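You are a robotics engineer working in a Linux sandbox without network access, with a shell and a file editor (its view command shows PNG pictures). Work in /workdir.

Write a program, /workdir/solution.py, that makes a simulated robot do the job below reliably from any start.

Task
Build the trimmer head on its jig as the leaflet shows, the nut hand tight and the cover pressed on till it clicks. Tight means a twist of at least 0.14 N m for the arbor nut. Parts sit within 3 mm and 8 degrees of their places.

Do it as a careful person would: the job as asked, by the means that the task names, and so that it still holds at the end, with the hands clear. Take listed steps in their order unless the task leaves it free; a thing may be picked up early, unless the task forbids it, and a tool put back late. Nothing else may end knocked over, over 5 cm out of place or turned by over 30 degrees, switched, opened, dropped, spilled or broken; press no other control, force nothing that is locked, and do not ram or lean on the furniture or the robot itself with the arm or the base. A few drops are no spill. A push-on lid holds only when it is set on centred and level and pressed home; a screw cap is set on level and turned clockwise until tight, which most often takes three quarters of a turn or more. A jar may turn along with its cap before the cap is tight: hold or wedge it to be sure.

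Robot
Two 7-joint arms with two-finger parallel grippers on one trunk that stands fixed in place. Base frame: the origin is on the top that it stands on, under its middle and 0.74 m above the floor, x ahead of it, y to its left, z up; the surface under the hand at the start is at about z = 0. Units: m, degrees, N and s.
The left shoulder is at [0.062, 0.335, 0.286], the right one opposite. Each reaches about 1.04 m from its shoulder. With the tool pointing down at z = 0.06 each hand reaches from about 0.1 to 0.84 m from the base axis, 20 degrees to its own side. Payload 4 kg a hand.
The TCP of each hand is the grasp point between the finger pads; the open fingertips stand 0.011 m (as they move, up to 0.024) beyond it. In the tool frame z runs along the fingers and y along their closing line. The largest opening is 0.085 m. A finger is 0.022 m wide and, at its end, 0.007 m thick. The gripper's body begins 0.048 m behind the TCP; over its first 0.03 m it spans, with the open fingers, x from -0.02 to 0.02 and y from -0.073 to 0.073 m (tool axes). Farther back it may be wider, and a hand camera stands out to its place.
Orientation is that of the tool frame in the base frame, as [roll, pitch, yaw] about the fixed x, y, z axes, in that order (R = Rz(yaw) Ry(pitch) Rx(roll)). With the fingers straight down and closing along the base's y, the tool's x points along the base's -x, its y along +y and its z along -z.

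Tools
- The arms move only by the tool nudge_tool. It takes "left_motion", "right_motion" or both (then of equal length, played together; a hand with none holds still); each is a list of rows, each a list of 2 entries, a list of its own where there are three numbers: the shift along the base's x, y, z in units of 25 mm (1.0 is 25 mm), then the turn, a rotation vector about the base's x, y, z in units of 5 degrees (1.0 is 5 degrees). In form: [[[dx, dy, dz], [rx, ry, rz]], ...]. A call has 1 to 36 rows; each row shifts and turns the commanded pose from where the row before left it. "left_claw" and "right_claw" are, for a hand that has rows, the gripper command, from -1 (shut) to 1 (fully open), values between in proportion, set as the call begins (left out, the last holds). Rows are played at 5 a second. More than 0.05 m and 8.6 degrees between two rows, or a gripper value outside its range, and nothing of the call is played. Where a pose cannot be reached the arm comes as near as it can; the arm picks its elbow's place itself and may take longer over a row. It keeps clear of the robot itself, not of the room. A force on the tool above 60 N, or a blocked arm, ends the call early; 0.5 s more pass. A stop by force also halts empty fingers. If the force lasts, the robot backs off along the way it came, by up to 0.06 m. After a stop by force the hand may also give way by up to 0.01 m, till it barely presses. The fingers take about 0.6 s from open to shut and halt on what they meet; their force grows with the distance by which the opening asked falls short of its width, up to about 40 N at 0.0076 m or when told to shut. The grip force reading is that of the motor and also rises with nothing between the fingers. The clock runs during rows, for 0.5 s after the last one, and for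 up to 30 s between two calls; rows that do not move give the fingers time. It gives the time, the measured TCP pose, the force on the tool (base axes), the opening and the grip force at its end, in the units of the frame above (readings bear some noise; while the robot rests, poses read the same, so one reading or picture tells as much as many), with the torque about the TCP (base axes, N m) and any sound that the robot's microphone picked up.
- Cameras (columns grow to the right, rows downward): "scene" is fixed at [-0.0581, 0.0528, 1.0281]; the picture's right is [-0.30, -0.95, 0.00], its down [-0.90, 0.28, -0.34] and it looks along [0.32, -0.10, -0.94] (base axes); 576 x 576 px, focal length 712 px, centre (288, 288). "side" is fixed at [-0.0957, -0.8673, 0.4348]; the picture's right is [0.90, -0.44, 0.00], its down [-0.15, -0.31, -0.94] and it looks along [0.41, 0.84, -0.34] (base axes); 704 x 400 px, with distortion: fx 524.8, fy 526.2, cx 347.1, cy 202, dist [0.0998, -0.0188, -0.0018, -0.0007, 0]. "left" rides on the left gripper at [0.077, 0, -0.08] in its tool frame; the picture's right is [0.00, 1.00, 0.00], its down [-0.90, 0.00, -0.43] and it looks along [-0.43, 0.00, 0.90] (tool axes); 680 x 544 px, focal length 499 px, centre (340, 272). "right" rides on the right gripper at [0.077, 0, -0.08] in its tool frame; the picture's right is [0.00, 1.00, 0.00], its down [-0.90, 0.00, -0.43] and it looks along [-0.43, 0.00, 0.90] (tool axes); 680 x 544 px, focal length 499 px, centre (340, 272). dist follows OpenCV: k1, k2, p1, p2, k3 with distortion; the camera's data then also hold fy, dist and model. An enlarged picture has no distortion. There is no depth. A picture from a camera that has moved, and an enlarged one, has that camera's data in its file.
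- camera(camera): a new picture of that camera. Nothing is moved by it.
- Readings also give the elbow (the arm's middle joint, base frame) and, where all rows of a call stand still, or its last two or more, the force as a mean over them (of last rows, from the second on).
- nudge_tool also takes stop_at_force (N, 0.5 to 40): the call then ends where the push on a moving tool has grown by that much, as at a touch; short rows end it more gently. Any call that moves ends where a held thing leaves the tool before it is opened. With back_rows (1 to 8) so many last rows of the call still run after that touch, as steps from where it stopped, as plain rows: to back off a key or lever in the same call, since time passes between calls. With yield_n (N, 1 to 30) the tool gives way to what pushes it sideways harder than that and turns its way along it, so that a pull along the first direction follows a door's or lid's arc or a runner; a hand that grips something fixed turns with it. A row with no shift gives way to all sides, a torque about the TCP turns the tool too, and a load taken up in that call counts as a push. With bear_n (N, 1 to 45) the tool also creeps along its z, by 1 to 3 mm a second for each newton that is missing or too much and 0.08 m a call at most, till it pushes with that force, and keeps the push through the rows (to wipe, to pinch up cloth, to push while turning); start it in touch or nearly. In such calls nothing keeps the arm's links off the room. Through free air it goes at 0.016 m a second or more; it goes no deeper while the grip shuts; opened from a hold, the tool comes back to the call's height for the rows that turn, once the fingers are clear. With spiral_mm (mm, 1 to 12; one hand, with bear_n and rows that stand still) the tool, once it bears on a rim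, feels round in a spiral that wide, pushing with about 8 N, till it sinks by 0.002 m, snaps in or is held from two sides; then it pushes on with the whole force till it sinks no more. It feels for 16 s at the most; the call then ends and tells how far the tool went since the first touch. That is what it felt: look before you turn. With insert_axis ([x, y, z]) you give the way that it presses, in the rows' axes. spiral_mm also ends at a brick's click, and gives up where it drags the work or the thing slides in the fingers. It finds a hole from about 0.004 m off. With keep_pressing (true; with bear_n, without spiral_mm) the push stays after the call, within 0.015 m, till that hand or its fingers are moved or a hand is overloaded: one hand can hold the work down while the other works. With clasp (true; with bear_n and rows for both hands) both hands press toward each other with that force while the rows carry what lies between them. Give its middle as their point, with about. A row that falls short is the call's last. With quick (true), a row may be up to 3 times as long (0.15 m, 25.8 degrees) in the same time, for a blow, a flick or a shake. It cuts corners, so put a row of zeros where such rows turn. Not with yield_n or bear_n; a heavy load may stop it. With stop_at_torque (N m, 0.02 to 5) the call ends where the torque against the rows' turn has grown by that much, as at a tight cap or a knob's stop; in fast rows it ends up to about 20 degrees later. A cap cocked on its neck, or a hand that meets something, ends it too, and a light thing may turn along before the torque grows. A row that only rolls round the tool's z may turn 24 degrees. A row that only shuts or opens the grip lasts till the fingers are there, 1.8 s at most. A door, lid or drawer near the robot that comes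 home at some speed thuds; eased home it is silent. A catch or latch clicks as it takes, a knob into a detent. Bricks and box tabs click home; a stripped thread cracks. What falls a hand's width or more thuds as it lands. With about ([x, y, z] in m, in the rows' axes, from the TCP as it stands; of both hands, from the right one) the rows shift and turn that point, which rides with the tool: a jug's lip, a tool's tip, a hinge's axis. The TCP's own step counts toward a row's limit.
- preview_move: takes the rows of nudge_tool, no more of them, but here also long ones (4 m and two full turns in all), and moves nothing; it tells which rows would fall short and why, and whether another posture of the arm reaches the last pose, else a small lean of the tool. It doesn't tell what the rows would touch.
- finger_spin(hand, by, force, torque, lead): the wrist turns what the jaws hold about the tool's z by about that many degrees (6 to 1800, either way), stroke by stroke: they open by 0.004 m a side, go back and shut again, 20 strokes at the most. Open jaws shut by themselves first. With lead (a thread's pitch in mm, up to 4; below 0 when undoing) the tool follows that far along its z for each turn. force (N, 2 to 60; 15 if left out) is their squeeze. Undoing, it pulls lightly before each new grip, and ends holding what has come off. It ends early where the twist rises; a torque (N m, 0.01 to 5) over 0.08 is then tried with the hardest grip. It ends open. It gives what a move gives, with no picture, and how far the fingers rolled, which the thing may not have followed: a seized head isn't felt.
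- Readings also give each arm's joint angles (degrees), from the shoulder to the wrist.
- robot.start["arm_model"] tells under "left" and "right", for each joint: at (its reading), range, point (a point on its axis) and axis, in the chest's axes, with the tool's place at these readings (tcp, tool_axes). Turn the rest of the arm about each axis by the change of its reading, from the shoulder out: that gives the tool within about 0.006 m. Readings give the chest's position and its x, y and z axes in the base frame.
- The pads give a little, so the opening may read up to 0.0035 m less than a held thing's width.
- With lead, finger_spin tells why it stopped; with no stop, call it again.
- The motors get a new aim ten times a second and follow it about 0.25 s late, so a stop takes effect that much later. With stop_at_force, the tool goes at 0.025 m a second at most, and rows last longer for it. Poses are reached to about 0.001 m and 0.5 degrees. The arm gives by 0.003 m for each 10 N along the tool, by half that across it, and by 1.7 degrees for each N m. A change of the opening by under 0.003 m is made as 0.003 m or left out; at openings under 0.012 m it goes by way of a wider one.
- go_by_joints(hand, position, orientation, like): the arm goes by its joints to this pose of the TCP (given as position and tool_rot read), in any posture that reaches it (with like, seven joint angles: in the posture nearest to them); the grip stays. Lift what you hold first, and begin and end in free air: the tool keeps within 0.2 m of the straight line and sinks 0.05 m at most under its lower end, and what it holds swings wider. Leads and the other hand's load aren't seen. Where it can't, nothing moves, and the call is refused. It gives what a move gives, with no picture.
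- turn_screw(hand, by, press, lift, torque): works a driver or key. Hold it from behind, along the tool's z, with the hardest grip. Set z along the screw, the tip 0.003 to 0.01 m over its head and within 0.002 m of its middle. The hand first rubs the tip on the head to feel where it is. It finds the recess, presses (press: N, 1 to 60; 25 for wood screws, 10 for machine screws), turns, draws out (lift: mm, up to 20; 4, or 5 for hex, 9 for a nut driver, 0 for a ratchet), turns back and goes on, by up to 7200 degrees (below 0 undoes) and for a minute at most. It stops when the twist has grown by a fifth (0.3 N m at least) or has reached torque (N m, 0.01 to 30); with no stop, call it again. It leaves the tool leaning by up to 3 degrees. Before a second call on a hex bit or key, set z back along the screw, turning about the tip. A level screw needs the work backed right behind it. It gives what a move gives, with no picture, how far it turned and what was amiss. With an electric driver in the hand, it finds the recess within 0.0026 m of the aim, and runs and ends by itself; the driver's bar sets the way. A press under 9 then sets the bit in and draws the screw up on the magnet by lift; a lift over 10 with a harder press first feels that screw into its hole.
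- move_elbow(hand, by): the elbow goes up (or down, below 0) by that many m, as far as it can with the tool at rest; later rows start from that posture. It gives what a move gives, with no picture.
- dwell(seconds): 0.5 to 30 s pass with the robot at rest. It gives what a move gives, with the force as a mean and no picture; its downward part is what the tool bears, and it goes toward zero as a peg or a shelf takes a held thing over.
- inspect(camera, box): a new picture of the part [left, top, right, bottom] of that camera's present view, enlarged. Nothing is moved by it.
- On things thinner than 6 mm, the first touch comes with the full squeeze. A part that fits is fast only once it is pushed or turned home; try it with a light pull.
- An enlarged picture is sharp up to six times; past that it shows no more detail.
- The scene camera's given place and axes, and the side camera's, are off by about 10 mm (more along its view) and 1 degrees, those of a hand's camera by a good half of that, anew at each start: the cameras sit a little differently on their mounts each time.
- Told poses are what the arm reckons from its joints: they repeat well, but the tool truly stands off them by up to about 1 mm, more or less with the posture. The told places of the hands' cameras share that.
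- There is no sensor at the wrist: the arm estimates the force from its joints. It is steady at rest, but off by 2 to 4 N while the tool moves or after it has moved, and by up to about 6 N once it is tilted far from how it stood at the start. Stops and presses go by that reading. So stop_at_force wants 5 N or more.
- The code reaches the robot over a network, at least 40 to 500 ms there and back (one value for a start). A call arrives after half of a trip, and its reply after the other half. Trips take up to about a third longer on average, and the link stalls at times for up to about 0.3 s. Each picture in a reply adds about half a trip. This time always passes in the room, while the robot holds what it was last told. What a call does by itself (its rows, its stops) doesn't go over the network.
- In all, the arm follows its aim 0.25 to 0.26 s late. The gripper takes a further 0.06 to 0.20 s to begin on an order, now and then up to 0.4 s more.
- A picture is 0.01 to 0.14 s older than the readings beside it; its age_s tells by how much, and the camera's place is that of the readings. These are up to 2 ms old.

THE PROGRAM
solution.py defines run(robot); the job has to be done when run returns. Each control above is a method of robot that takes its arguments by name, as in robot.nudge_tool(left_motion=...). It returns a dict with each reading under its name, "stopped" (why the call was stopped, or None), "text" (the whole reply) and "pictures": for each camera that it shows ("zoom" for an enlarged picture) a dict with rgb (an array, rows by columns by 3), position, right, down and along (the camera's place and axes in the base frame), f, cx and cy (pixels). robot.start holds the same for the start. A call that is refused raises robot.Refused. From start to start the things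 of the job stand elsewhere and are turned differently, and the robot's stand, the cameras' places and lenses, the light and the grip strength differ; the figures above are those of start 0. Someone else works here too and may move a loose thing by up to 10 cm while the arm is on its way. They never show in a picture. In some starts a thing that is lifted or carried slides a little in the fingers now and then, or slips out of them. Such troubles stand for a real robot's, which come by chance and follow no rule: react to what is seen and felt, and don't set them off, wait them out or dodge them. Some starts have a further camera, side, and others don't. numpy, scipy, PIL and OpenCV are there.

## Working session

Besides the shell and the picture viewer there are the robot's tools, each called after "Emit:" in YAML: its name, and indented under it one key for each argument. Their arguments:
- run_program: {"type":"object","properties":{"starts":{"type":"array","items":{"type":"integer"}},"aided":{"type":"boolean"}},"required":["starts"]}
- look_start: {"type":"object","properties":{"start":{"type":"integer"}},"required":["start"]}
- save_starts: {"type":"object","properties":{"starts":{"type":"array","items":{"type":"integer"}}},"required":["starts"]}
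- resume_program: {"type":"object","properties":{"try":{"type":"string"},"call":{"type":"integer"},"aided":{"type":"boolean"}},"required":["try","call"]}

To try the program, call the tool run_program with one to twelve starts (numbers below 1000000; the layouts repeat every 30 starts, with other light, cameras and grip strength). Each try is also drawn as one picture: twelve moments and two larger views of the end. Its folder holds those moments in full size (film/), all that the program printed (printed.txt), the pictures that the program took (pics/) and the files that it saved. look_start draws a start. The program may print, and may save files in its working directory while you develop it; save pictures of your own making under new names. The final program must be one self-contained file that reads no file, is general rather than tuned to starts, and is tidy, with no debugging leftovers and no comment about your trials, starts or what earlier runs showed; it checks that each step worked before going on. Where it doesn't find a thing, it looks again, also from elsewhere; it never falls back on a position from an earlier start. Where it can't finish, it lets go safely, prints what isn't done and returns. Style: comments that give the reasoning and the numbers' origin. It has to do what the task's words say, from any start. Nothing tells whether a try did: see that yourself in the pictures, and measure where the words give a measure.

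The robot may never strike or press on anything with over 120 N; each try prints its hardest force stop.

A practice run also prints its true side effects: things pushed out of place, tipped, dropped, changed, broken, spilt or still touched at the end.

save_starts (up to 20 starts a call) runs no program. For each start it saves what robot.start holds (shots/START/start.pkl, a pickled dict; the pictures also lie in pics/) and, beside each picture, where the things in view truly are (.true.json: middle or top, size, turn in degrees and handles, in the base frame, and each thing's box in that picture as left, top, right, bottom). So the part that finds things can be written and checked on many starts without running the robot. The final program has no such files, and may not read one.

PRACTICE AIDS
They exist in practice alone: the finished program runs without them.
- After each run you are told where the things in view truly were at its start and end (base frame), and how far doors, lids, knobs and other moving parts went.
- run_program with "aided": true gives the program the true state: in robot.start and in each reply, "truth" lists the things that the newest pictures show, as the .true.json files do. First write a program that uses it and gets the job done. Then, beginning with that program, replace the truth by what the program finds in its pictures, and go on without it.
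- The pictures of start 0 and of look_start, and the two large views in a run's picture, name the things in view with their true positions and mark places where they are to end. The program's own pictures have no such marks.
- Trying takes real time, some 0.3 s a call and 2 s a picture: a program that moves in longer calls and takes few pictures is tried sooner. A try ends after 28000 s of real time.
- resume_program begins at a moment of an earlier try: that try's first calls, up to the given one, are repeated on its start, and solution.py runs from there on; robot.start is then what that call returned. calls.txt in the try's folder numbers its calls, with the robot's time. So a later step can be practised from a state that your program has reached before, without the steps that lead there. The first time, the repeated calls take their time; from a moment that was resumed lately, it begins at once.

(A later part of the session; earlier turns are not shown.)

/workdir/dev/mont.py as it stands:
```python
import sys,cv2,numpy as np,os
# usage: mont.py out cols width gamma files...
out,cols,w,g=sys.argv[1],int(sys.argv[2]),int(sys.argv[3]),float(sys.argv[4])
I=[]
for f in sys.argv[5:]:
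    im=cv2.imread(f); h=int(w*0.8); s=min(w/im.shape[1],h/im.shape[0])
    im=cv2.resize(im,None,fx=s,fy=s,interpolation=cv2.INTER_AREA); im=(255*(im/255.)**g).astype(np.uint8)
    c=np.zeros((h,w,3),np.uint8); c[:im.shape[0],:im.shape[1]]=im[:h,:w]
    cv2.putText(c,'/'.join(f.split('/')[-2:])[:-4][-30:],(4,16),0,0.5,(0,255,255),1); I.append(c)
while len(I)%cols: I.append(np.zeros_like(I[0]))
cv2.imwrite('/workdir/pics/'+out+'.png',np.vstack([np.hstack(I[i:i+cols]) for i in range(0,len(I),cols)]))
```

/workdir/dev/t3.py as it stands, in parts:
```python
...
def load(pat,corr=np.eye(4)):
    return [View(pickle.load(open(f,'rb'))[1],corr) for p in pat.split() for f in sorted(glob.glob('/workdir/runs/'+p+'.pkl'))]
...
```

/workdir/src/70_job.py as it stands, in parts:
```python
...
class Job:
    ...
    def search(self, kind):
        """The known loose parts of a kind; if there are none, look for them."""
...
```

View /workdir/runs/022_start26/film.png

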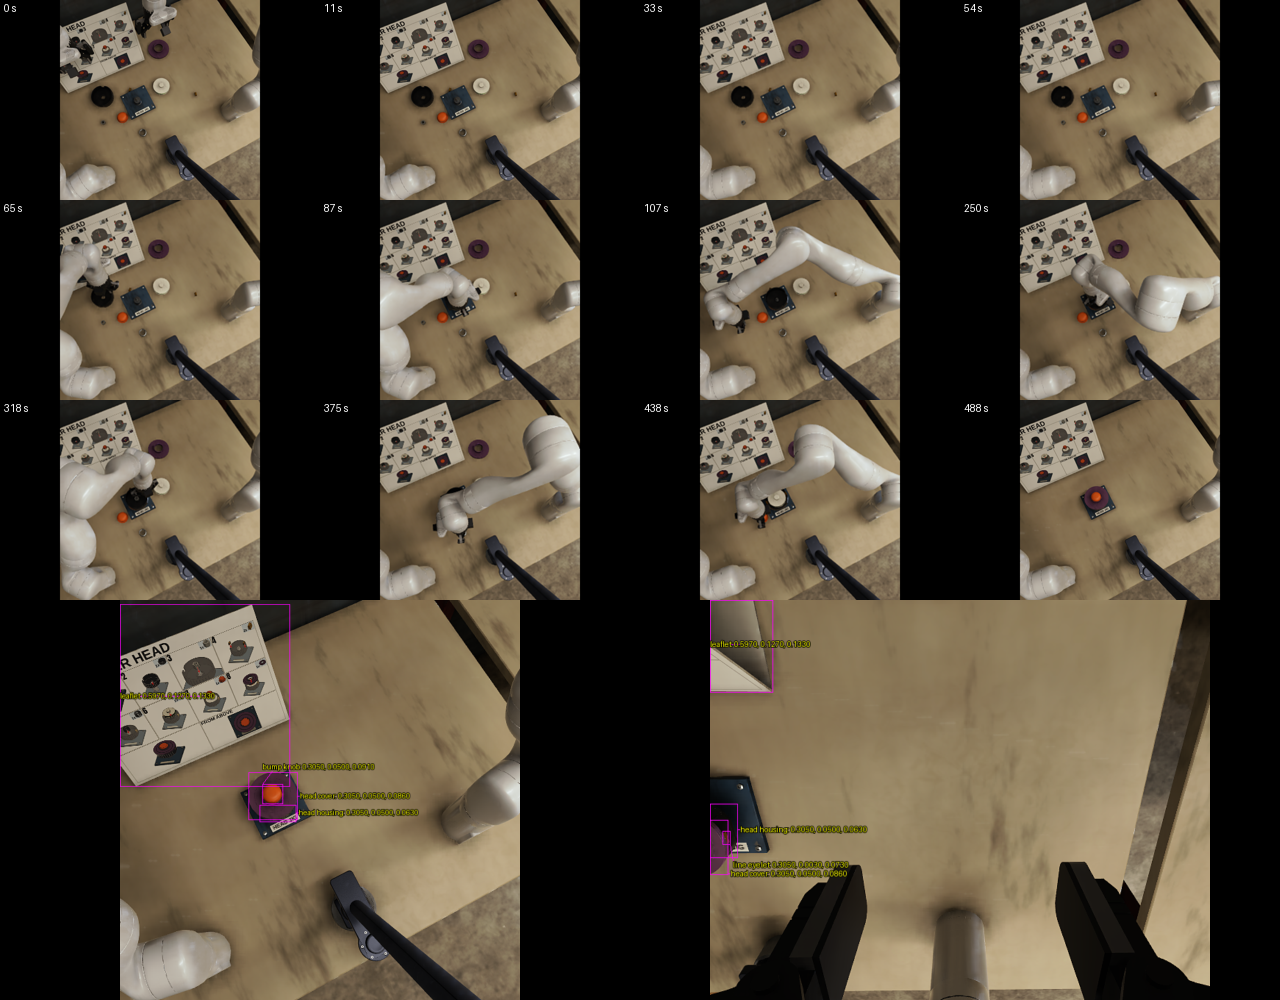

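```bash
cd /workdir && cat > dev/sm.py <<'E'
import sys,glob,re
for a in sys.argv[1:]:
  for d in sorted(glob.glob(f'/workdir/runs/{a}*')):
    try: L=open(d+'/log.txt').read().split('\n')
    except OSError: continue
    out=[]; cur=''
    for i,l in enumerate(L):
        w=l.split()
        if not w: continue
        if w[0]=='grasp': cur+=f' {w[1][:3]}:{w[2][0]}{w[4]}'
        elif w[0]=='lowered': cur+=f' g{w[3]}' + ('' if w[1]=='True' else '!')
        elif 'lower/stay' in l: cur+=' SP'
        elif w[0]=='no': cur+='~'
        elif w[0]=='fit' and w[1]=='check_seated': cur+=' c'+w[-2][1:]
        elif w[0]=='load' and float(w[-2])<.65: cur+=' L'+w[-2][1:]
        elif w[0]=='FITTED': cur+=' |'
        elif w[0]=='NOTE': cur+=f' <{i+1}:'+' '.join(w[1:])+'>'
        elif w[0]=='SETBACK' and not L[i-1].startswith('SETBACK'): cur+=f' [{i+1}:'+' '.join(w[2:])[:70]+']'
        m=re.search(r"'heard': '([^']*)'",l)
        if m: cur+=f' *{m.group(1)}*'
    print(d.split('/')[-1],cur)
E
python3 dev/sm.py 022
```

```text
022_start26  hou:l0 g0.0 c.83 | nut:r0 g7.6 c.95 | eye:l1 g0.6 c.93 | eye:l141 eye:l0 g0.5 c.97 | spr:r0 g-0.8 c.92 | spo:r0 SP g0.5 c.78 | kno:r0 g9.5 c.89 | cov:r0 g1.1 *snap* c.80 |
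```

Emit:
run_program:
  starts: [0,1,2,3,4,5]

```text
start 0: the program ran to its end; ended at 180 s after 141 calls; force stops 0; side effects: none; picture: runs/023_start0/film.png
truly, at the start (base frame, m): head housing middle [0.246, 0.149, 0.018], turned 158.0 degrees; line eyelet middle [0.215, -0.301, 0.008], turned 174.0 degrees; line eyelet middle [0.383, 0.088, 0.008], turned 132.0 degrees; head spring middle [0.143, 0.293, 0.012], turned -135.0 degrees; wound spool middle [0.376, -0.212, 0.018], turned 178.0 degrees; bump knob middle [0.018, -0.218, 0.014], turned 175.0 degrees; arbor nut middle [0.217, -0.06, 0.008], turned -58.0 degrees; head cover middle [0.334, -0.405, 0.01], turned -83.0 degrees; leaflet middle [0.606, -0.108, 0.133], turned -91.0 degrees
truly, at the end (base frame, m): head housing middle [0.305, -0.1, 0.063], turned -90.0 degrees; line eyelet middle [0.215, -0.301, 0.008], turned 174.0 degrees; line eyelet middle [0.383, 0.088, 0.008], turned 132.0 degrees; head spring middle [0.143, 0.293, 0.012], turned -135.0 degrees; wound spool middle [0.376, -0.212, 0.018], turned 178.0 degrees; bump knob middle [0.018, -0.218, 0.014], turned 175.0 degrees; arbor nut middle [0.217, -0.06, 0.008], turned -58.0 degrees; head cover middle [0.334, -0.405, 0.01], turned -83.0 degrees; leaflet middle [0.633, -0.266, 0.133], turned -95.0 degrees
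Trying again: the nut is no longer under the hand.
Trying again: the nut is no longer under the hand.
Trying again: the nut is no longer under the hand.
Trying again: the nut is no longer under the hand.
Stopped, as the nut couldn't be fitted. Not fitted: nut, eyelet, eyelet, spring, spool, knob, cover.

start 1: the program ran to its end; ended at 568 s after 277 calls; force stops 0; side effects: none; picture: runs/023_start1/film.png
truly, at the start (base frame, m): head housing middle [0.723, -0.032, 0.018], turned 120.0 degrees; line eyelet middle [0.478, -0.071, 0.008], turned 38.0 degrees; line eyelet middle [0.305, 0.093, 0.008], turned -122.0 degrees; head spring middle [0.688, 0.134, 0.012], turned -149.0 degrees; wound spool middle [0.388, 0.154, 0.018], turned -5.0 degrees; bump knob middle [0.579, 0.22, 0.014], turned -27.0 degrees; arbor nut middle [0.534, 0.151, 0.008], turned -84.0 degrees; head cover middle [0.197, 0.008, 0.01], turned 67.0 degrees; leaflet middle [0.63, -0.226, 0.133], turned 178.0 degrees
truly, at the end (base frame, m): head housing middle [0.55, -0.005, 0.063], turned -180.0 degrees; line eyelet middle [0.598, -0.005, 0.073], turned -180.0 degrees; line eyelet middle [0.503, -0.005, 0.073], turned -179.0 degrees; head spring middle [0.551, -0.005, 0.061], turned -155.0 degrees; wound spool middle [0.551, -0.005, 0.071], turned -5.0 degrees; bump knob middle [0.551, -0.005, 0.091], turned -28.0 degrees; arbor nut middle [0.55, -0.005, 0.061], turned -93.0 degrees; head cover middle [0.55, -0.005, 0.086], turned 67.0 degrees; leaflet middle [0.63, -0.226, 0.133], turned 178.0 degrees
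Trying again: the spring is no longer under the hand.
The trimmer head is built.

start 2: the program ran to its end; ended at 489 s after 244 calls; force stops 0; side effects: none; picture: runs/023_start2/film.png
truly, at the start (base frame, m): head housing middle [0.341, 0.262, 0.018], turned -124.0 degrees; line eyelet middle [0.167, -0.006, 0.008], turned 33.0 degrees; line eyelet middle [0.504, -0.088, 0.008], turned -149.0 degrees; head spring middle [0.236, 0.043, 0.012], turned -61.0 degrees; wound spool middle [0.353, -0.079, 0.018], turned -81.0 degrees; bump knob middle [0.163, -0.139, 0.014], turned -27.0 degrees; arbor nut middle [0.271, 0.131, 0.008], turned -12.0 degrees; head cover middle [0.378, -0.218, 0.01], turned -114.0 degrees; leaflet middle [0.655, 0.049, 0.133], turned -93.0 degrees
truly, at the end (base frame, m): head housing middle [0.355, 0.05, 0.063], turned -89.0 degrees; line eyelet middle [0.354, 0.098, 0.073], turned 91.0 degrees; line eyelet middle [0.355, 0.003, 0.073], turned -89.0 degrees; head spring middle [0.355, 0.05, 0.061], turned -53.0 degrees; wound spool middle [0.354, 0.05, 0.071], turned -80.0 degrees; bump knob middle [0.355, 0.049, 0.091], turned -26.0 degrees; arbor nut middle [0.355, 0.05, 0.061], turned -18.0 degrees; head cover middle [0.355, 0.05, 0.086], turned -114.0 degrees
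The trimmer head is built.

start 3: the program ran to its end; ended at 480 s after 253 calls; force stops 0; side effects: none; picture: runs/023_start3/film.png
truly, at the start (base frame, m): head housing middle [0.132, 0.018, 0.018], turned 180.0 degrees; line eyelet middle [0.303, -0.254, 0.008], turned 100.0 degrees; line eyelet middle [0.4, -0.178, 0.008], turned 56.0 degrees; head spring middle [0.447, 0.14, 0.012], turned 69.0 degrees; wound spool middle [0.436, -0.257, 0.018], turned -176.0 degrees; bump knob middle [0.459, -0.055, 0.014], turned -69.0 degrees; arbor nut middle [0.172, 0.191, 0.008], turned -35.0 degrees; head cover middle [0.253, -0.413, 0.01], turned 98.0 degrees; leaflet middle [0.651, -0.146, 0.133], turned -85.0 degrees
truly, at the end (base frame, m): head housing middle [0.355, -0.1, 0.063], turned 90.0 degrees; line eyelet middle [0.355, -0.148, 0.073], turned 90.0 degrees; line eyelet middle [0.355, -0.052, 0.073], turned 90.0 degrees; head spring middle [0.356, -0.1, 0.061], turned 72.0 degrees; wound spool middle [0.355, -0.101, 0.071], turned -176.0 degrees; bump knob middle [0.356, -0.101, 0.091], turned -68.0 degrees; arbor nut middle [0.355, -0.1, 0.061], turned -48.0 degrees; head cover middle [0.355, -0.1, 0.086], turned 98.0 degrees; leaflet middle [0.651, -0.146, 0.133], turned -85.0 degrees
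Trying again: the nut is no longer under the hand.
The trimmer head is built.

start 4: the program ran to its end; ended at 372 s after 239 calls; force stops 0; side effects: none; picture: runs/023_start4/film.png
truly, at the start (base frame, m): head housing middle [0.175, 0.109, 0.018], turned -165.0 degrees; line eyelet middle [0.401, 0.013, 0.008], turned 46.0 degrees; line eyelet middle [0.222, -0.083, 0.008], turned 59.0 degrees; head spring middle [0.251, 0.379, 0.012], turned -115.0 degrees; wound spool middle [0.34, -0.173, 0.018], turned -85.0 degrees; bump knob middle [0.2, -0.177, 0.014], turned -3.0 degrees; arbor nut middle [0.232, -0.282, 0.008], turned -88.0 degrees; head cover middle [0.345, -0.394, 0.01], turned -160.0 degrees; leaflet middle [0.569, 0.073, 0.133], turned -99.0 degrees
truly, at the end (base frame, m): head housing middle [0.175, 0.109, 0.018], turned -165.0 degrees; line eyelet middle [0.401, 0.013, 0.008], turned 46.0 degrees; line eyelet middle [0.222, -0.083, 0.008], turned 59.0 degrees; head spring middle [0.251, 0.379, 0.012], turned -115.0 degrees; wound spool middle [0.34, -0.173, 0.018], turned -85.0 degrees; bump knob middle [0.2, -0.177, 0.014], turned -3.0 degrees; arbor nut middle [0.232, -0.282, 0.008], turned -88.0 degrees; head cover middle [0.345, -0.394, 0.01], turned -160.0 degrees
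Trying again: the housing is nowhere to be seen.
Trying again: the housing is nowhere to be seen.
Trying again: the housing is nowhere to be seen.
Trying again: the housing is nowhere to be seen.
Stopped, as the housing couldn't be fitted. Not fitted: housing, nut, eyelet, eyelet, spring, spool, knob, cover.

start 5: the program ran to its end; ended at 1023 s after 636 calls; force stops 0; side effects: none; picture: runs/023_start5/film.png
truly, at the start (base frame, m): head housing middle [0.588, 0.052, 0.018], turned -29.0 degrees; line eyelet middle [0.141, -0.134, 0.008], turned 65.0 degrees; line eyelet middle [0.486, 0.187, 0.008], turned -40.0 degrees; head spring middle [0.667, 0.17, 0.012], turned -48.0 degrees; wound spool middle [0.222, -0.069, 0.018], turned 92.0 degrees; bump knob middle [0.351, 0.084, 0.014], turned 104.0 degrees; arbor nut middle [0.527, -0.172, 0.008], turned -112.0 degrees; head cover middle [0.199, 0.196, 0.01], turned -137.0 degrees; leaflet middle [0.522, -0.331, 0.133], turned -180.0 degrees
truly, at the end (base frame, m): head housing middle [0.45, -0.005, 0.063], turned 1.0 degrees; line eyelet middle [0.402, -0.006, 0.073], turned 1.0 degrees; line eyelet middle [0.498, -0.005, 0.073], turned 1.0 degrees; head spring middle [0.45, -0.005, 0.061], turned -56.0 degrees; wound spool middle [0.451, -0.006, 0.071], turned 92.0 degrees; bump knob middle [0.451, -0.006, 0.091], turned 105.0 degrees; arbor nut middle [0.45, -0.005, 0.061], turned -108.0 degrees; head cover middle [0.199, 0.196, 0.01], turned -137.0 degrees
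Trying again: the housing is no longer under the hand.
Trying again: the nut is no longer under the hand.
Trying again: the spool is no longer under the hand.
Trying again: the spool is no longer under the hand.
Trying again: the spool is no longer under the hand.
Trying again: the cover is never where it was last seen.
Trying again: the cover is never where it was last seen.
Trying again: the cover is never where it was last seen.
Trying again: the cover is never where it was last seen.
Stopped, as the cover couldn't be fitted. Not fitted: cover.
```

```bash
cd /workdir; python3 dev/sm.py 023; grep -v '^\.' runs/023_start0/log.txt | cut -c1-260 | head -40
```

```text
023_start0  hou:r0 g-0.4 c.85 | nut:l19 [66:the nut is no longer under the hand] nut:l18 [74:the nut is no longer under the hand] nut:l18 [82:the nut is no longer under the hand] nut:l18 [90:the nut is no longer under the hand]
023_start1  hou:r7 g0.3 c.89 | nut:l0 g7.2 c.96 | eye:l0 g0.3 c.99 | eye:r102 eye:r1 g0.8 c.95 | spr:l1 [133:the spring is no longer under the hand] spr:l2 spr:l105 spr:l0 g0.3 c.96 | spo:l0 g-0.1 c.81 | kno:l0 g9.1 c.87 | cov:l0 g0.7 *snap* c.85 |
023_start2  hou:l1 g0.6 c.91 | nut:r1 g7.0 c.90 | eye:l0 g0.6 c.88 | eye:l0 g0.5 c.96 | spr:r0 SP g-1.0 c.91 | spo:r0 g-0.4 c.75 | kno:l0 SP g3.0 c.92 | cov:l0 g1.2 *snap* c.79 |
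023_start3  hou:r0 g-0.8 c.85 | nut:r0 [44:the nut is no longer under the hand] nut:r0 nut:r0 g6.9 c.97 | eye:l1 g-0.4 c.95 | eye:l39 g-0.6 c.96 | spr:l0 g0.8 c.93 | spo:r0 SP g-0.6 c.76 | kno:r0 g6.6 c.88 | cov:l116 cov:l0 g0.2 *snap* c.76 |
023_start4  hou:r0 [44:the housing is nowhere to be seen] hou:r0 [75:the housing is nowhere to be seen] [101:the housing is nowhere to be seen] [127:the housing is nowhere to be seen]
023_start5  hou:l0 hou:l0 hou:l0 [34:the housing is no longer under the hand] hou:l0 SP g-0.5 c.87 | nut:r0 [65:the nut is no longer under the hand] nut:r0 nut:r0 SP g3.3 c.97 | eye:l1 g-0.2 c.90 | eye:l1 g-0.2 c.95 | spr:l0 SP g-1.9 c.91 | spo:l0 [170:the spool is no longer under the hand] spo:l0 [178:the spool is no longer under the hand] spo:l0 [186:the spool is no longer under the hand] spo:l0 g-0.6 c.77 | kno:l0 g6.3 c.94 | cov:r0 cov:r0 cov:r0 cov:r0 cov:r0 cov:r0 cov:r0 cov:r0 [285:the cover is never where it was last seen] cov:r0 cov:r0 cov:r0 cov:r0 cov:r0 cov:r0 cov:r0 cov:r0 [344:the cover is never where it was last seen] cov:r0 cov:r0 cov:r0 cov:r0 cov:r0 cov:r0 cov:r0 cov:r0 [403:the cover is never where it was last seen] cov:r0 cov:r0 cov:r0 cov:r0 cov:r0 cov:r0 cov:r0 cov:r0 [462:the cover is never where it was last seen]
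cal left [ 4.1 -1.2 5.5 0.3 -1. 0.2] [ 304.5 -100.1 0. 0. 0. -0.5]
cal right [ 1. 0.6 -3.9 -0.1 -0.1 0.6] [ 304.8 -100. 0. 0. 0. -0.3]
scan nutF(238,147)0.42 nut(216,-59)0.88 eye(212,-304)0.75 eye(386,92)0.86 spr(141,301)0.73 spo(377,-215)0.43 kno(12,-218)0.45 cov(333,-410)0.46 -> ['nut', 'eye', 'eye', 'spr', 'cov', 'kno'] 1.7s #1
scan -> [] 0.2s #2
scan nutF(248,-78)0.48 nutF(366,-50)0.51 nutF(357,-48)0.50 eye(384,87)0.75 spo(380,-208)0.49 spo(374,-212)0.84 -> ['spo', 'eye'] 3.5s #3
scan nutF(246,164)0.55 nutF(222,182)0.59 nutF(250,190)0.48 eye(382,88)0.61 -> ['eye'] 3.3s #4
scan -> [] 2.6s #5
scan -> [] 0.2s #6
scan nutF(243,-74)0.46 nut(218,-61)0.92 spo(375,-215)0.70 kno(17,-216)0.81 -> ['nut', 'kno', 'spo'] 2.8s #7
scan nutF(238,-91)0.51 nut(362,-43)0.43 nut(217,-59)0.83 eye(384,88)0.76 spo(372,-212)0.49 spo(375,-212)0.98 -> ['spo', 'nut', 'eye'] 3.2s #8
scan nutF(360,-150)0.54 nutF(472,-384)0.42 spo(377,-212)0.87 -> ['spo'] 2.8s #9
scan -> [] 0.3s #10
scan -> [] 0.3s #11
scan hou(246,150)0.83 hou(245,149)0.73 nut(242,153)0.46 nut(142,298)0.43 nutF(194,146)0.45 nutF(141,295)0.52 nutF(144,293)0.47 spr(143,294)0.63 -> ['hou', 'spr'] 3.2s #12
grasp housing right cost 0 open 21 fits stands [ -0. -49.4 42.3]
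scan hou(246,149)0.89 nutF(249,-73)0.49 nutF(249,146)0.45 nutF(249,115)0.56 nutF(255,113)0.51 -> ['hou'] 3.1s #13
fit take housing [245.7 149. 0. 0. 0. 68. ] 0.89 #14
load [ -0.2 48.8 -42.8 0.2 0.2 44.1] 0.80 #15
load [ -0.2 48.9 -42.9 0.1 0.1 44.1] 0.84 #16
seat [ 0.3 -0.3 0. 0. 0. -0. ]
lowered True gap -0.4 [ 0.9 -0.3]
fit check_seated housing [ 305. -99.9 44.8 -0.1 -0.2 -180. ] 0.85 #17
FITTED housing
grasp nut left cost 19 open 27 fits stands [-0. -0. 28.2]
scan nut(217,-61)0.94 -> ['nut'] 0.8s #18
fit take nut [217. -60.2 0. 0. 0. 32.2] 0.39 #19
SETBACK add the nut is no longer under the hand
grasp nut left cost 18 open 27 fits stands [-0. -0. 28.2]
scan nut(217,-61)0.96 -> ['nut'] 1.3s #20
fit take nut [217. -60.4 -0. 0. 0. 32. ] 0.40 #21
SETBACK add the nut is no longer under the hand
grasp nut left cost 18 open 27 fits stands [-0. -0. 28.2]
scan nut(217,-61)0.89 -> ['nut'] 1.3s #22
fit take nut [217.1 -60.3 -0. 0. 0. 32. ] 0.35 #23
SETBACK add the nut is no longer under the hand
grasp nut left cost 18 open 27 fits stands [-0. -0. 28.2]
scan nut(217,-61)0.93 -> ['nut'] 1.3s #24
fit take nut [216.8 -60.4 0. 0. 0. 32.1] 0.39 #25
SETBACK add the nut is no longer under the hand
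```

View /workdir/runs/023_start0/film.png

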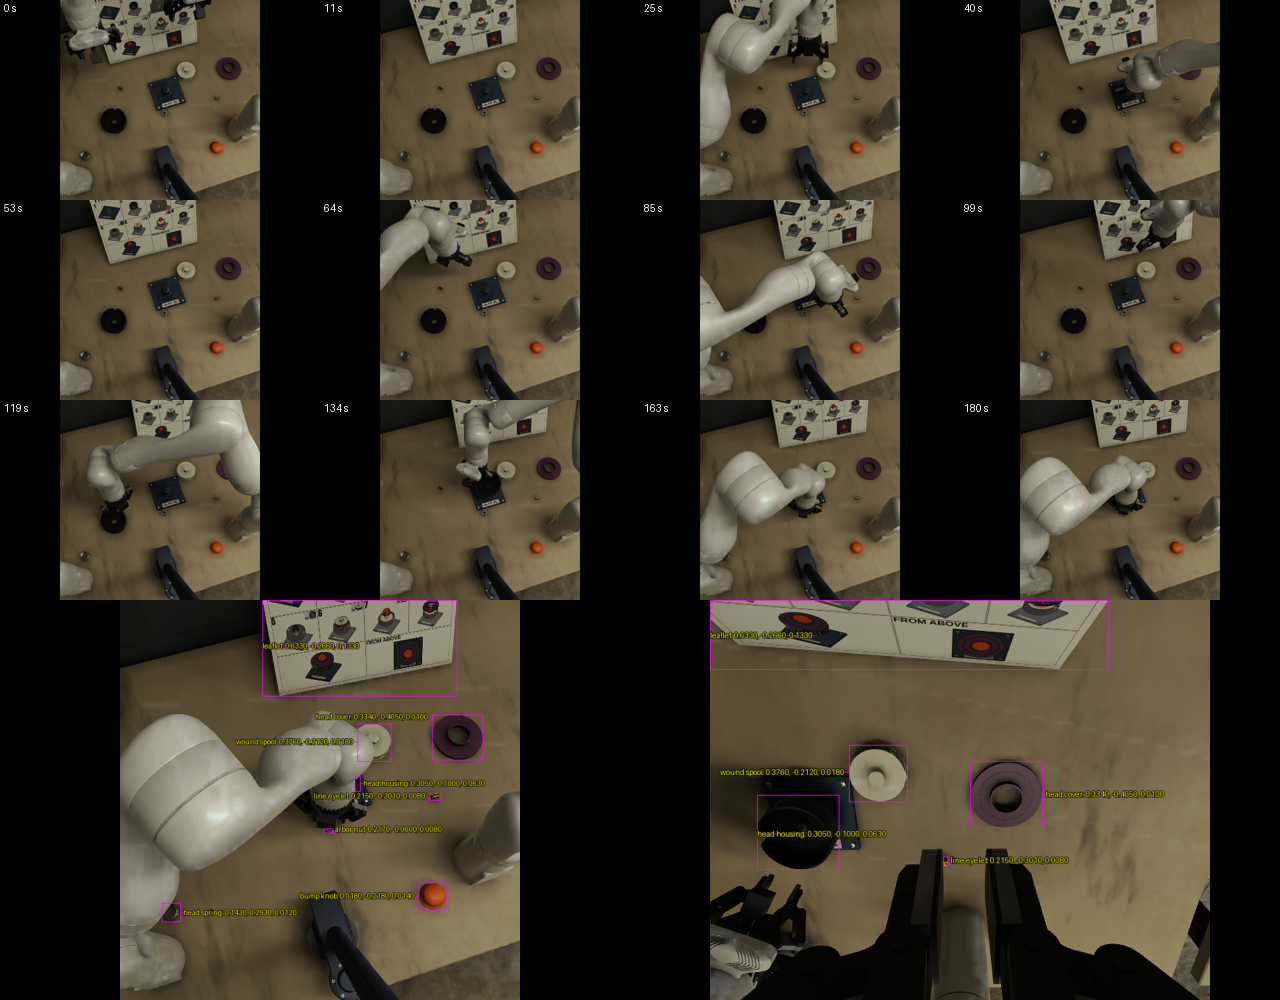

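```bash
cd /workdir && sed -n 17,45p runs/023_start0/log.txt | grep '^\.' | cut -c1-150; python3 dev/mont.py a 3 450 1 runs/023_start0/d019* runs/023_start0/d018* $(ls runs/023_start5/d*take_spool* | head -1) $(ls runs/023_start5/d*scan* | tail -1) $(ls runs/023_start4/d*scan* | head -1) runs/023_start4/d013*; grep -v '^\.' runs/023_start4/log.txt | cut -c1-200 | head -22;  grep -v '^\.' runs/023_start5/log.txt | cut -c1-200 | tail -8
```

```text
. l 60.1 travel/move [399.6 -0.3 200. ] h-44 t15 F [ 0. -0. -0.] w85.3
. l 66.2 travel/move [400.3 221.2 200.1] h-19 t15 F [ 0. -1. 0.] w85.3
. l 72.4 travel/move [650.6 219.2 200. ] h-11 t15 F [ 0. -0. 1.] w85.3
. l 77.5 travel/move [650.1 1.4 200.6] h-30 t15 F [-0. -0. 1.] w85.3
. l 81.6 travel/move [ 181.1 -151.7 198.7] h-77 t15 F [-0. -0. 0.] w85.3
. l 89.3 travel/move [501.1 334.7 440.3] h0 t0 F [ 0. -0. 0.] w85.3
. r 92.8 travel/move [400.2 -0.5 200. ] h44 t15 F [ 0. 1. -1.] w85.3
. r 99.0 travel/move [ 400.9 -219.2 199.9] h18 t15 F [-0. -1. -1.] w85.3
. r 104.1 travel/move [ 650.4 -220.8 202.7] h11 t15 F [-4. -1. 4.] w85.5
. r 107.1 travel/move [648.5 0.2 199. ] h29 t15 F [-0. 1. -2.] w85.3
. r 111.2 travel/move [180.7 150.4 198.9] h76 t15 F [ 0. 1. -1.] w85.3
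. r 118.9 travel/move [263. 103.6 132.3] h23 t0 F [ 1. 2. -0.] w21.1
. r 123.4 add/move [265.8 103.6 66.2] h23 t0 F [-1. 0. -1.] w21.1
. r 125.3 add/feel [265.8 103.1 42.4] h23 t0 F [ 0. 1. -0.] w21.1
cal left [-6.2 -3.1 3.9 0.2 -0. 0.5] [304.6 -50.1 0. 0. 0. -0.3]
cal right [2.9 1.3 4.7 0.3 0.2 0.1] [305. -49.7 0. 0. 0. 0. ]
scan hou(173,113)0.44 nut(229,-284)0.82 eye(220,-83)0.56 eye(401,14)0.74 spr(252,388)0.72 spo(339,-174)0.76 kno(198,-177)0.53 cov(342,-397)0.80 -> ['nut', 'cov', 'spo', 'eye', 'spr', 'eye', 'kno', 'ho
grasp housing right cost 0 open 21 fits stands [ -0. -49.4 42.3]
scan nutF(245,-32)0.52 nutF(218,116)0.47 nutF(219,117)0.53 nutF(199,144)0.41 -> [] 3.0s #2
scan hou(174,113)0.41 -> [] 0.5s #3
scan nutF(249,-12)0.69 nutF(249,-12)0.47 nutF(244,-83)0.48 eye(222,-83)0.66 eye(401,12)0.76 spo(339,-173)0.76 -> ['eye', 'spo', 'eye'] 3.2s #4
scan nutF(257,380)0.48 nutF(260,365)0.48 -> [] 1.8s #5
scan -> [] 0.3s #6
scan -> [] 0.3s #7
scan nut(232,-282)0.69 nut(254,-42)0.45 eye(222,-85)0.58 spo(341,-174)0.79 kno(201,-177)0.85 -> ['kno', 'spo', 'nut', 'eye'] 2.8s #8
scan nutF(360,1)0.61 nutF(365,18)0.44 nutF(253,17)0.66 nutF(255,1)0.51 eye(401,12)0.56 -> ['eye'] 3.0s #9
scan nutF(369,-161)0.40 nutF(238,-271)0.55 spo(340,-173)0.76 cov(346,-391)0.40 -> ['spo'] 2.6s #10
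scan -> [] 0.3s #11
scan -> [] 0.3s #12
scan hou(176,113)0.43 nut(177,116)0.43 nutF(128,129)0.48 -> [] 2.7s #13
SETBACK add the housing is nowhere to be seen
scan hou(173,113)0.45 -> ['hou'] 0.2s #14
grasp housing right cost 0 open 21 fits stands [ -0. -49.4 42.3]
scan nutF(245,-32)0.56 nutF(245,-33)0.51 nutF(217,111)0.40 -> [] 2.9s #15
scan hou(173,113)0.42 -> [] 0.2s #16
scan nutF(249,-28)0.72 nutF(249,-12)0.43 nutF(335,-176)0.41 nutF(244,-82)0.45 eye(222,-82)0.67 eye(401,12)0.79 spo(339,-173)0.79 -> ['eye', 'spo', 'eye'] 3.0s #17
scan cov(199,195)0.46 -> [] 0.2s #110
scan cov(198,197)0.69 -> ['cov'] 0.1s #111
grasp cover right cost 0 open 68 fits stands [ 0. 0. 30.1]
scan cov(199,195)0.44 -> [] 0.1s #112
scan cov(198,197)0.71 -> ['cov'] 0.1s #113
grasp cover right cost 0 open 68 fits stands [ 0. 0. 30.1]
scan cov(199,195)0.49 -> [] 0.2s #114
SETBACK add the cover is never where it was last seen
```

View /workdir/pics/a.png

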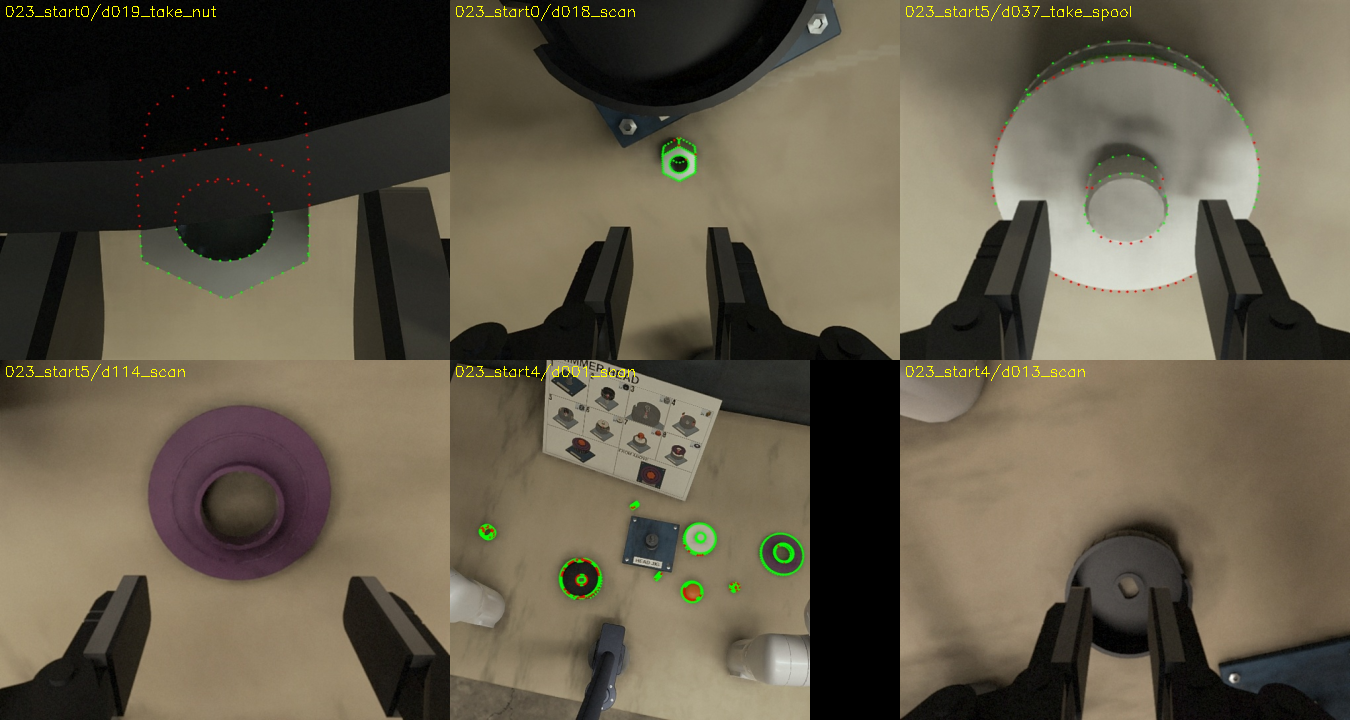

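```bash
cd /workdir && grep -h '^cal' runs/023_*/log.txt; grep -v '^\.' runs/023_start5/log.txt | cut -c1-170 | sed -n 3,75p
```

```text
cal left [ 4.1 -1.2 5.5 0.3 -1. 0.2] [ 304.5 -100.1 0. 0. 0. -0.5]
cal right [ 1. 0.6 -3.9 -0.1 -0.1 0.6] [ 304.8 -100. 0. 0. 0. -0.3]
cal left [ 3.7 -2. 9.8 0.1 -0.4 0.3] [550. -5.2 0. 0. 0. -90.2]
cal right [ 2.8 3.8 0.2 0.4 -0.7 0.3] [550.3 -5.4 0. 0. 0. -90.7]
cal left [ 0.6 -3.8 -7.4 -0.2 0.1 -0.1] [354.7 49.5 -0. 0. 0. 0.5]
cal right [-0.2 -4.1 4.8 -0.3 0.2 -0.5] [354.4 50. -0. 0. 0. 0.7]
cal left [ 0.2 -5.8 0.9 -0.2 -0. -0.5] [354.5 -99.8 -0. 0. 0. 0.3]
cal right [ 8.1 -0.4 -6.1 0.6 -0.3 -0.1] [355.1 -99.6 -0. 0. 0. 0.1]
cal left [-6.2 -3.1 3.9 0.2 -0. 0.5] [304.6 -50.1 0. 0. 0. -0.3]
cal right [2.9 1.3 4.7 0.3 0.2 0.1] [305. -49.7 0. 0. 0. 0. ]
cal left [-0.2 1.4 -1.5 -0.1 0.1 0.1] [450.4 -4.9 -0. 0. 0. -90. ]
cal right [-6.5 8.7 6.5 -0.6 0.1 -0.4] [450.5 -5.4 -0. 0. 0. -89.9]
scan hou(587,52)0.52 nut(525,-172)0.85 eye(486,186)0.74 eye(137,-135)0.75 spr(669,168)0.62 spo(220,-70)0.67 kno(351,84)0.75 cov(198,197)0.70 -> ['nut', 'eye', 'kno', 'eye
grasp housing left cost 0 open 21 fits stands [ -0. -49.4 42.3]
scan hou(588,52)0.41 -> [] 2.9s #2
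scan hou(587,52)0.52 -> ['hou'] 0.6s #3
grasp housing left cost 0 open 21 fits stands [ -0. -49.4 42.3]
scan hou(588,52)0.43 nut(470,44)0.42 -> [] 2.9s #4
scan hou(587,52)0.52 -> ['hou'] 0.6s #5
grasp housing left cost 0 open 21 fits stands [ -0. -49.4 42.3]
scan hou(588,52)0.62 -> ['hou'] 2.8s #6
fit take housing [587.3 52.2 0. 0. 0. 61.4] 0.54 #7
SETBACK add the housing is no longer under the hand
grasp housing left cost 0 open 21 fits stands [ -0. -49.4 42.3]
scan hou(587,52)0.62 nut(470,44)0.42 nut(602,1)0.40 -> ['hou'] 2.7s #8
fit take housing [587.3 52. 0. 0. 0. 61.3] 0.56 #9
load [ -0.9 49.6 -42.7 -0.3 -0.3 90.4] 0.88 #10
load [ -0.9 49.5 -42.8 -0.3 -0.1 90.4] 0.83 #11
seat [0.2 0.1 0. 0. 0. 0.5]
lowered True gap -0.5 [-1.7 0.5]
fit check_seated housing [449.2 -4.6 43.6 -0.4 -0.1 90.6] 0.87 #12
FITTED housing
grasp nut right cost 0 open 35 fits stands [ 0. -0. 28.2]
scan nut(526,-173)0.79 -> ['nut'] 2.4s #13
fit take nut [ 522.5 -173.5 0. 0. 0. 38.6] 0.01 #14
SETBACK add the nut is no longer under the hand
grasp nut right cost 0 open 35 fits stands [ 0. -0. 28.2]
scan nut(468,-126)0.58 nut(469,-126)0.63 -> ['nut'] 2.9s #15
grasp nut right cost 0 open 35 fits stands [ 0. -0. 28.2]
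scan nut(468,-126)0.80 -> ['nut'] 2.5s #16
fit take nut [ 468.7 -125.5 -0. 0. 0. 40. ] 0.66 #17
load [ -0.4 -0. -28.8 -0.4 -1.3 0.1] 0.81 #18
load [ -4.5 -0.5 -32.4 -0.9 2.9 -0.2] 0.88 #19
seat [ 0. 0. -0. 0. 0. -0.]
lowered True gap 3.3 [-2.8 -2.6]
fit check_seated nut [450.2 -4.7 51.9 -0.3 0.2 42.3] 0.97 #20
FITTED nut
grasp eyelet left cost 1 open 23 fits stands [-0. 0. 29.3]
scan eye(141,-134)0.70 spo(221,-69)0.65 -> ['eye', 'spo'] 1.4s #21
fit take eyelet [ 141. -134.2 0. 0. 0. 155.1] 0.95 #22
load [ -1.4 0. -29.7 0.8 -0.3 179.9] 0.77 #23
load [ -1.3 -0.1 -29.7 0.1 0. 179.8] 0.77 #24
seat [ 1. 0.5 -0. 0. 0. 0.6]
lowered True gap -0.2 [ 0.1 -0.3]
fit check_seated eyelet [402.5 -5.2 65.3 -0.1 -0. 91.4] 0.90 #25
FITTED eyelet
grasp eyelet left cost 1 open 23 fits stands [ 0. -0. 29.3]
scan eye(485,187)0.62 kno(351,85)0.70 -> ['kno', 'eye'] 0.8s #26
fit take eyelet [486.7 186.4 0. 0. 0. 55.1] 0.62 #27
load [ -1.1 0. -29.8 0.3 -0.2 0.3] 0.76 #28
load [ -1. -0. -29.8 0.2 -0.5 -0.3] 0.84 #29
seat [ 0.4 0.5 -0. 0. 0. 0.2]
lowered True gap -0.2 [ 0. -0.1]
fit check_seated eyelet [498.3 -4.5 65.3 0. -0.3 90.3] 0.95 #30
FITTED eyelet
grasp spring left cost 0 open 50 fits stands [-0. -0. 30.1]
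scan spr(668,170)0.57 -> ['spr'] 0.8s #31
fit take spring [ 667.7 170.3 -0. 0. 0. -116.1] 0.81 #32
load [ -4. -0.2 -31. -10.3 -2.9 -105.6] 0.79 #33
load [ -4.5 -0.2 -31.5 -10.6 -2.9 -105.6] 0.76 #34
seat [-0. -1.6 -0. 0. 0. 0. ]
lowered True gap -1.9 [0.1 0.2]
fit check_seated spring [450.3 -4.3 49.1 0.4 0. -20. ] 0.91 #35
FITTED spring
grasp spool left cost 0 open 40 fits stands [-0. -0. 48.5]
scan spo(222,-69)0.81 -> ['spo'] 0.2s #36
fit take spool [222. -68.3 0. 0. 0. 0. ] 0.50 #37
SETBACK add the spool is no longer under the hand
grasp spool left cost 0 open 40 fits stands [-0. -0. 48.5]
scan spo(222,-69)0.80 -> ['spo'] 0.2s #38
fit take spool [222.1 -68.5 0. 0. 0. 0. ] 0.46 #39
SETBACK add the spool is no longer under the hand
grasp spool left cost 0 open 40 fits stands [-0. -0. 48.5]
scan spo(222,-68)0.81 -> ['spo'] 0.2s #40
fit take spool [221.9 -68.7 0. 0. 0. 0. ] 0.50 #41
```

```bash
cd /workdir && python3 - <<'E'
import json,glob
for s in range(30):
    o=[]
    for c in ('scene','left','right'):
        f=glob.glob(f'shots/{s}/pics/*{c}.json')[0]; j=json.load(open(f)); o.append((c,j['f'],j['cx'],j['cy'],'dist' in j))
    if s<8 or any(x[-1] for x in o): print(s,o)
E
ls runs/023_start5/pics | grep png | head -30 | tr '\n' ' '; head -c 1500 runs/023_start5/calls.txt
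```

```text
0 [('scene', 711.9, 288.0, 288.0, False), ('left', 498.8, 340.0, 272.0, False), ('right', 498.8, 340.0, 272.0, False)]
1 [('scene', 672.2, 288.0, 288.0, False), ('left', 498.8, 340.0, 272.0, False), ('right', 498.8, 340.0, 272.0, False)]
2 [('scene', 699.6, 288.0, 288.0, False), ('left', 498.8, 340.0, 272.0, False), ('right', 498.8, 340.0, 272.0, False)]
3 [('scene', 496.6, 288.0, 288.0, False), ('left', 498.8, 340.0, 272.0, False), ('right', 498.8, 340.0, 272.0, False)]
4 [('scene', 682.9, 288.0, 288.0, False), ('left', 498.8, 340.0, 272.0, False), ('right', 498.8, 340.0, 272.0, False)]
5 [('scene', 552.7, 288.0, 288.0, False), ('left', 498.8, 340.0, 272.0, False), ('right', 498.8, 340.0, 272.0, False)]
6 [('scene', 713.0, 288.0, 288.0, False), ('left', 498.8, 340.0, 272.0, False), ('right', 498.8, 340.0, 272.0, False)]
7 [('scene', 588.7, 288.0, 288.0, False), ('left', 498.8, 340.0, 272.0, False), ('right', 498.8, 340.0, 272.0, False)]
000_left.png 000_right.png 000_scene.png 000_side.png 005_scene.png 009_zoom.png 012_zoom.png 016_zoom.png 019_zoom.png 025_zoom.png 029_zoom.png 032_zoom.png 036_zoom.png 042_scene.png 043_zoom.png 044_zoom.png 045_zoom.png 046_zoom.png 047_zoom.png 048_zoom.png 049_zoom.png 050_zoom.png 051_zoom.png 052_zoom.png 053_zoom.png 054_zoom.png 058_left.png 062_scene.png 063_zoom.png 064_zoom.png 1 6.0 s nudge_tool
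2 11.7 s nudge_tool
3 11.8 s camera
4 13.2 s preview_move
5 18.1 s nudge_tool
6 18.3 s inspect
7 18.7 s preview_move
8 21.8 s nudge_tool
9 21.9 s inspect
10 22.4 s preview_move
11 25.6 s nudge_tool
12 25.8 s inspect
13 26.2 s preview_move
14 29.2 s nudge_tool
15 29.4 s inspect
16 29.9 s preview_move
17 32.9 s nudge_tool
18 33.1 s preview_move
19 36.5 s nudge_tool
20 36.7 s inspect
21 37.1 s preview_move
22 40.9 s nudge_tool
23 41.1 s inspect
24 41.5 s preview_move
25 44.8 s nudge_tool
26 44.9 s inspect
27 45.3 s preview_move
28 48.5 s nudge_tool
29 48.7 s inspect
30 49.1 s preview_move
31 54.1 s nudge_tool
32 54.3 s preview_move
33 56.5 s nudge_tool
34 56.7 s camera
35 57.0 s inspect
36 57.3 s inspect
37 57.7 s inspect
38 58.1 s inspect
39 58.5 s inspect
40 58.9 s inspect
41 59.2 s inspect
42 59.6 s inspect
43 60.0 s inspect
44 60.7 s inspect
45 61.1 s inspect
46 61.4 s inspect
47 62.4 s preview_move
48 65.1 s nudge_tool
49 65.2 s camera
50 68.4 s preview_move
51 71.1 s nudge_tool
52 71.2 s camera
53 71.5 s inspect
54 71.9 s inspect
55 72.2 s inspect
56 72.6 s inspect
57 73.7 s preview_move
58 76.3 s nudge_tool
59 76.5 s camera
60 79.6 s preview_move
61 82.4 s nudge_tool
62 82.6 s camera
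63 82.8 s inspect
64 83.2 s inspect
65 83.6 s inspect
66 83.9 s inspect
67 85.0 s preview_move
68 88.0 s nudge_tool
69 88.1 s camera
70 92.0 s nudge_tool
71 92.2 s inspect
72 94.0 s nudge_tool
73 94.8 s nudge_tool
74 95.6 s preview_move
75 97.0 s nudge_tool
76 97.1 s camera
```

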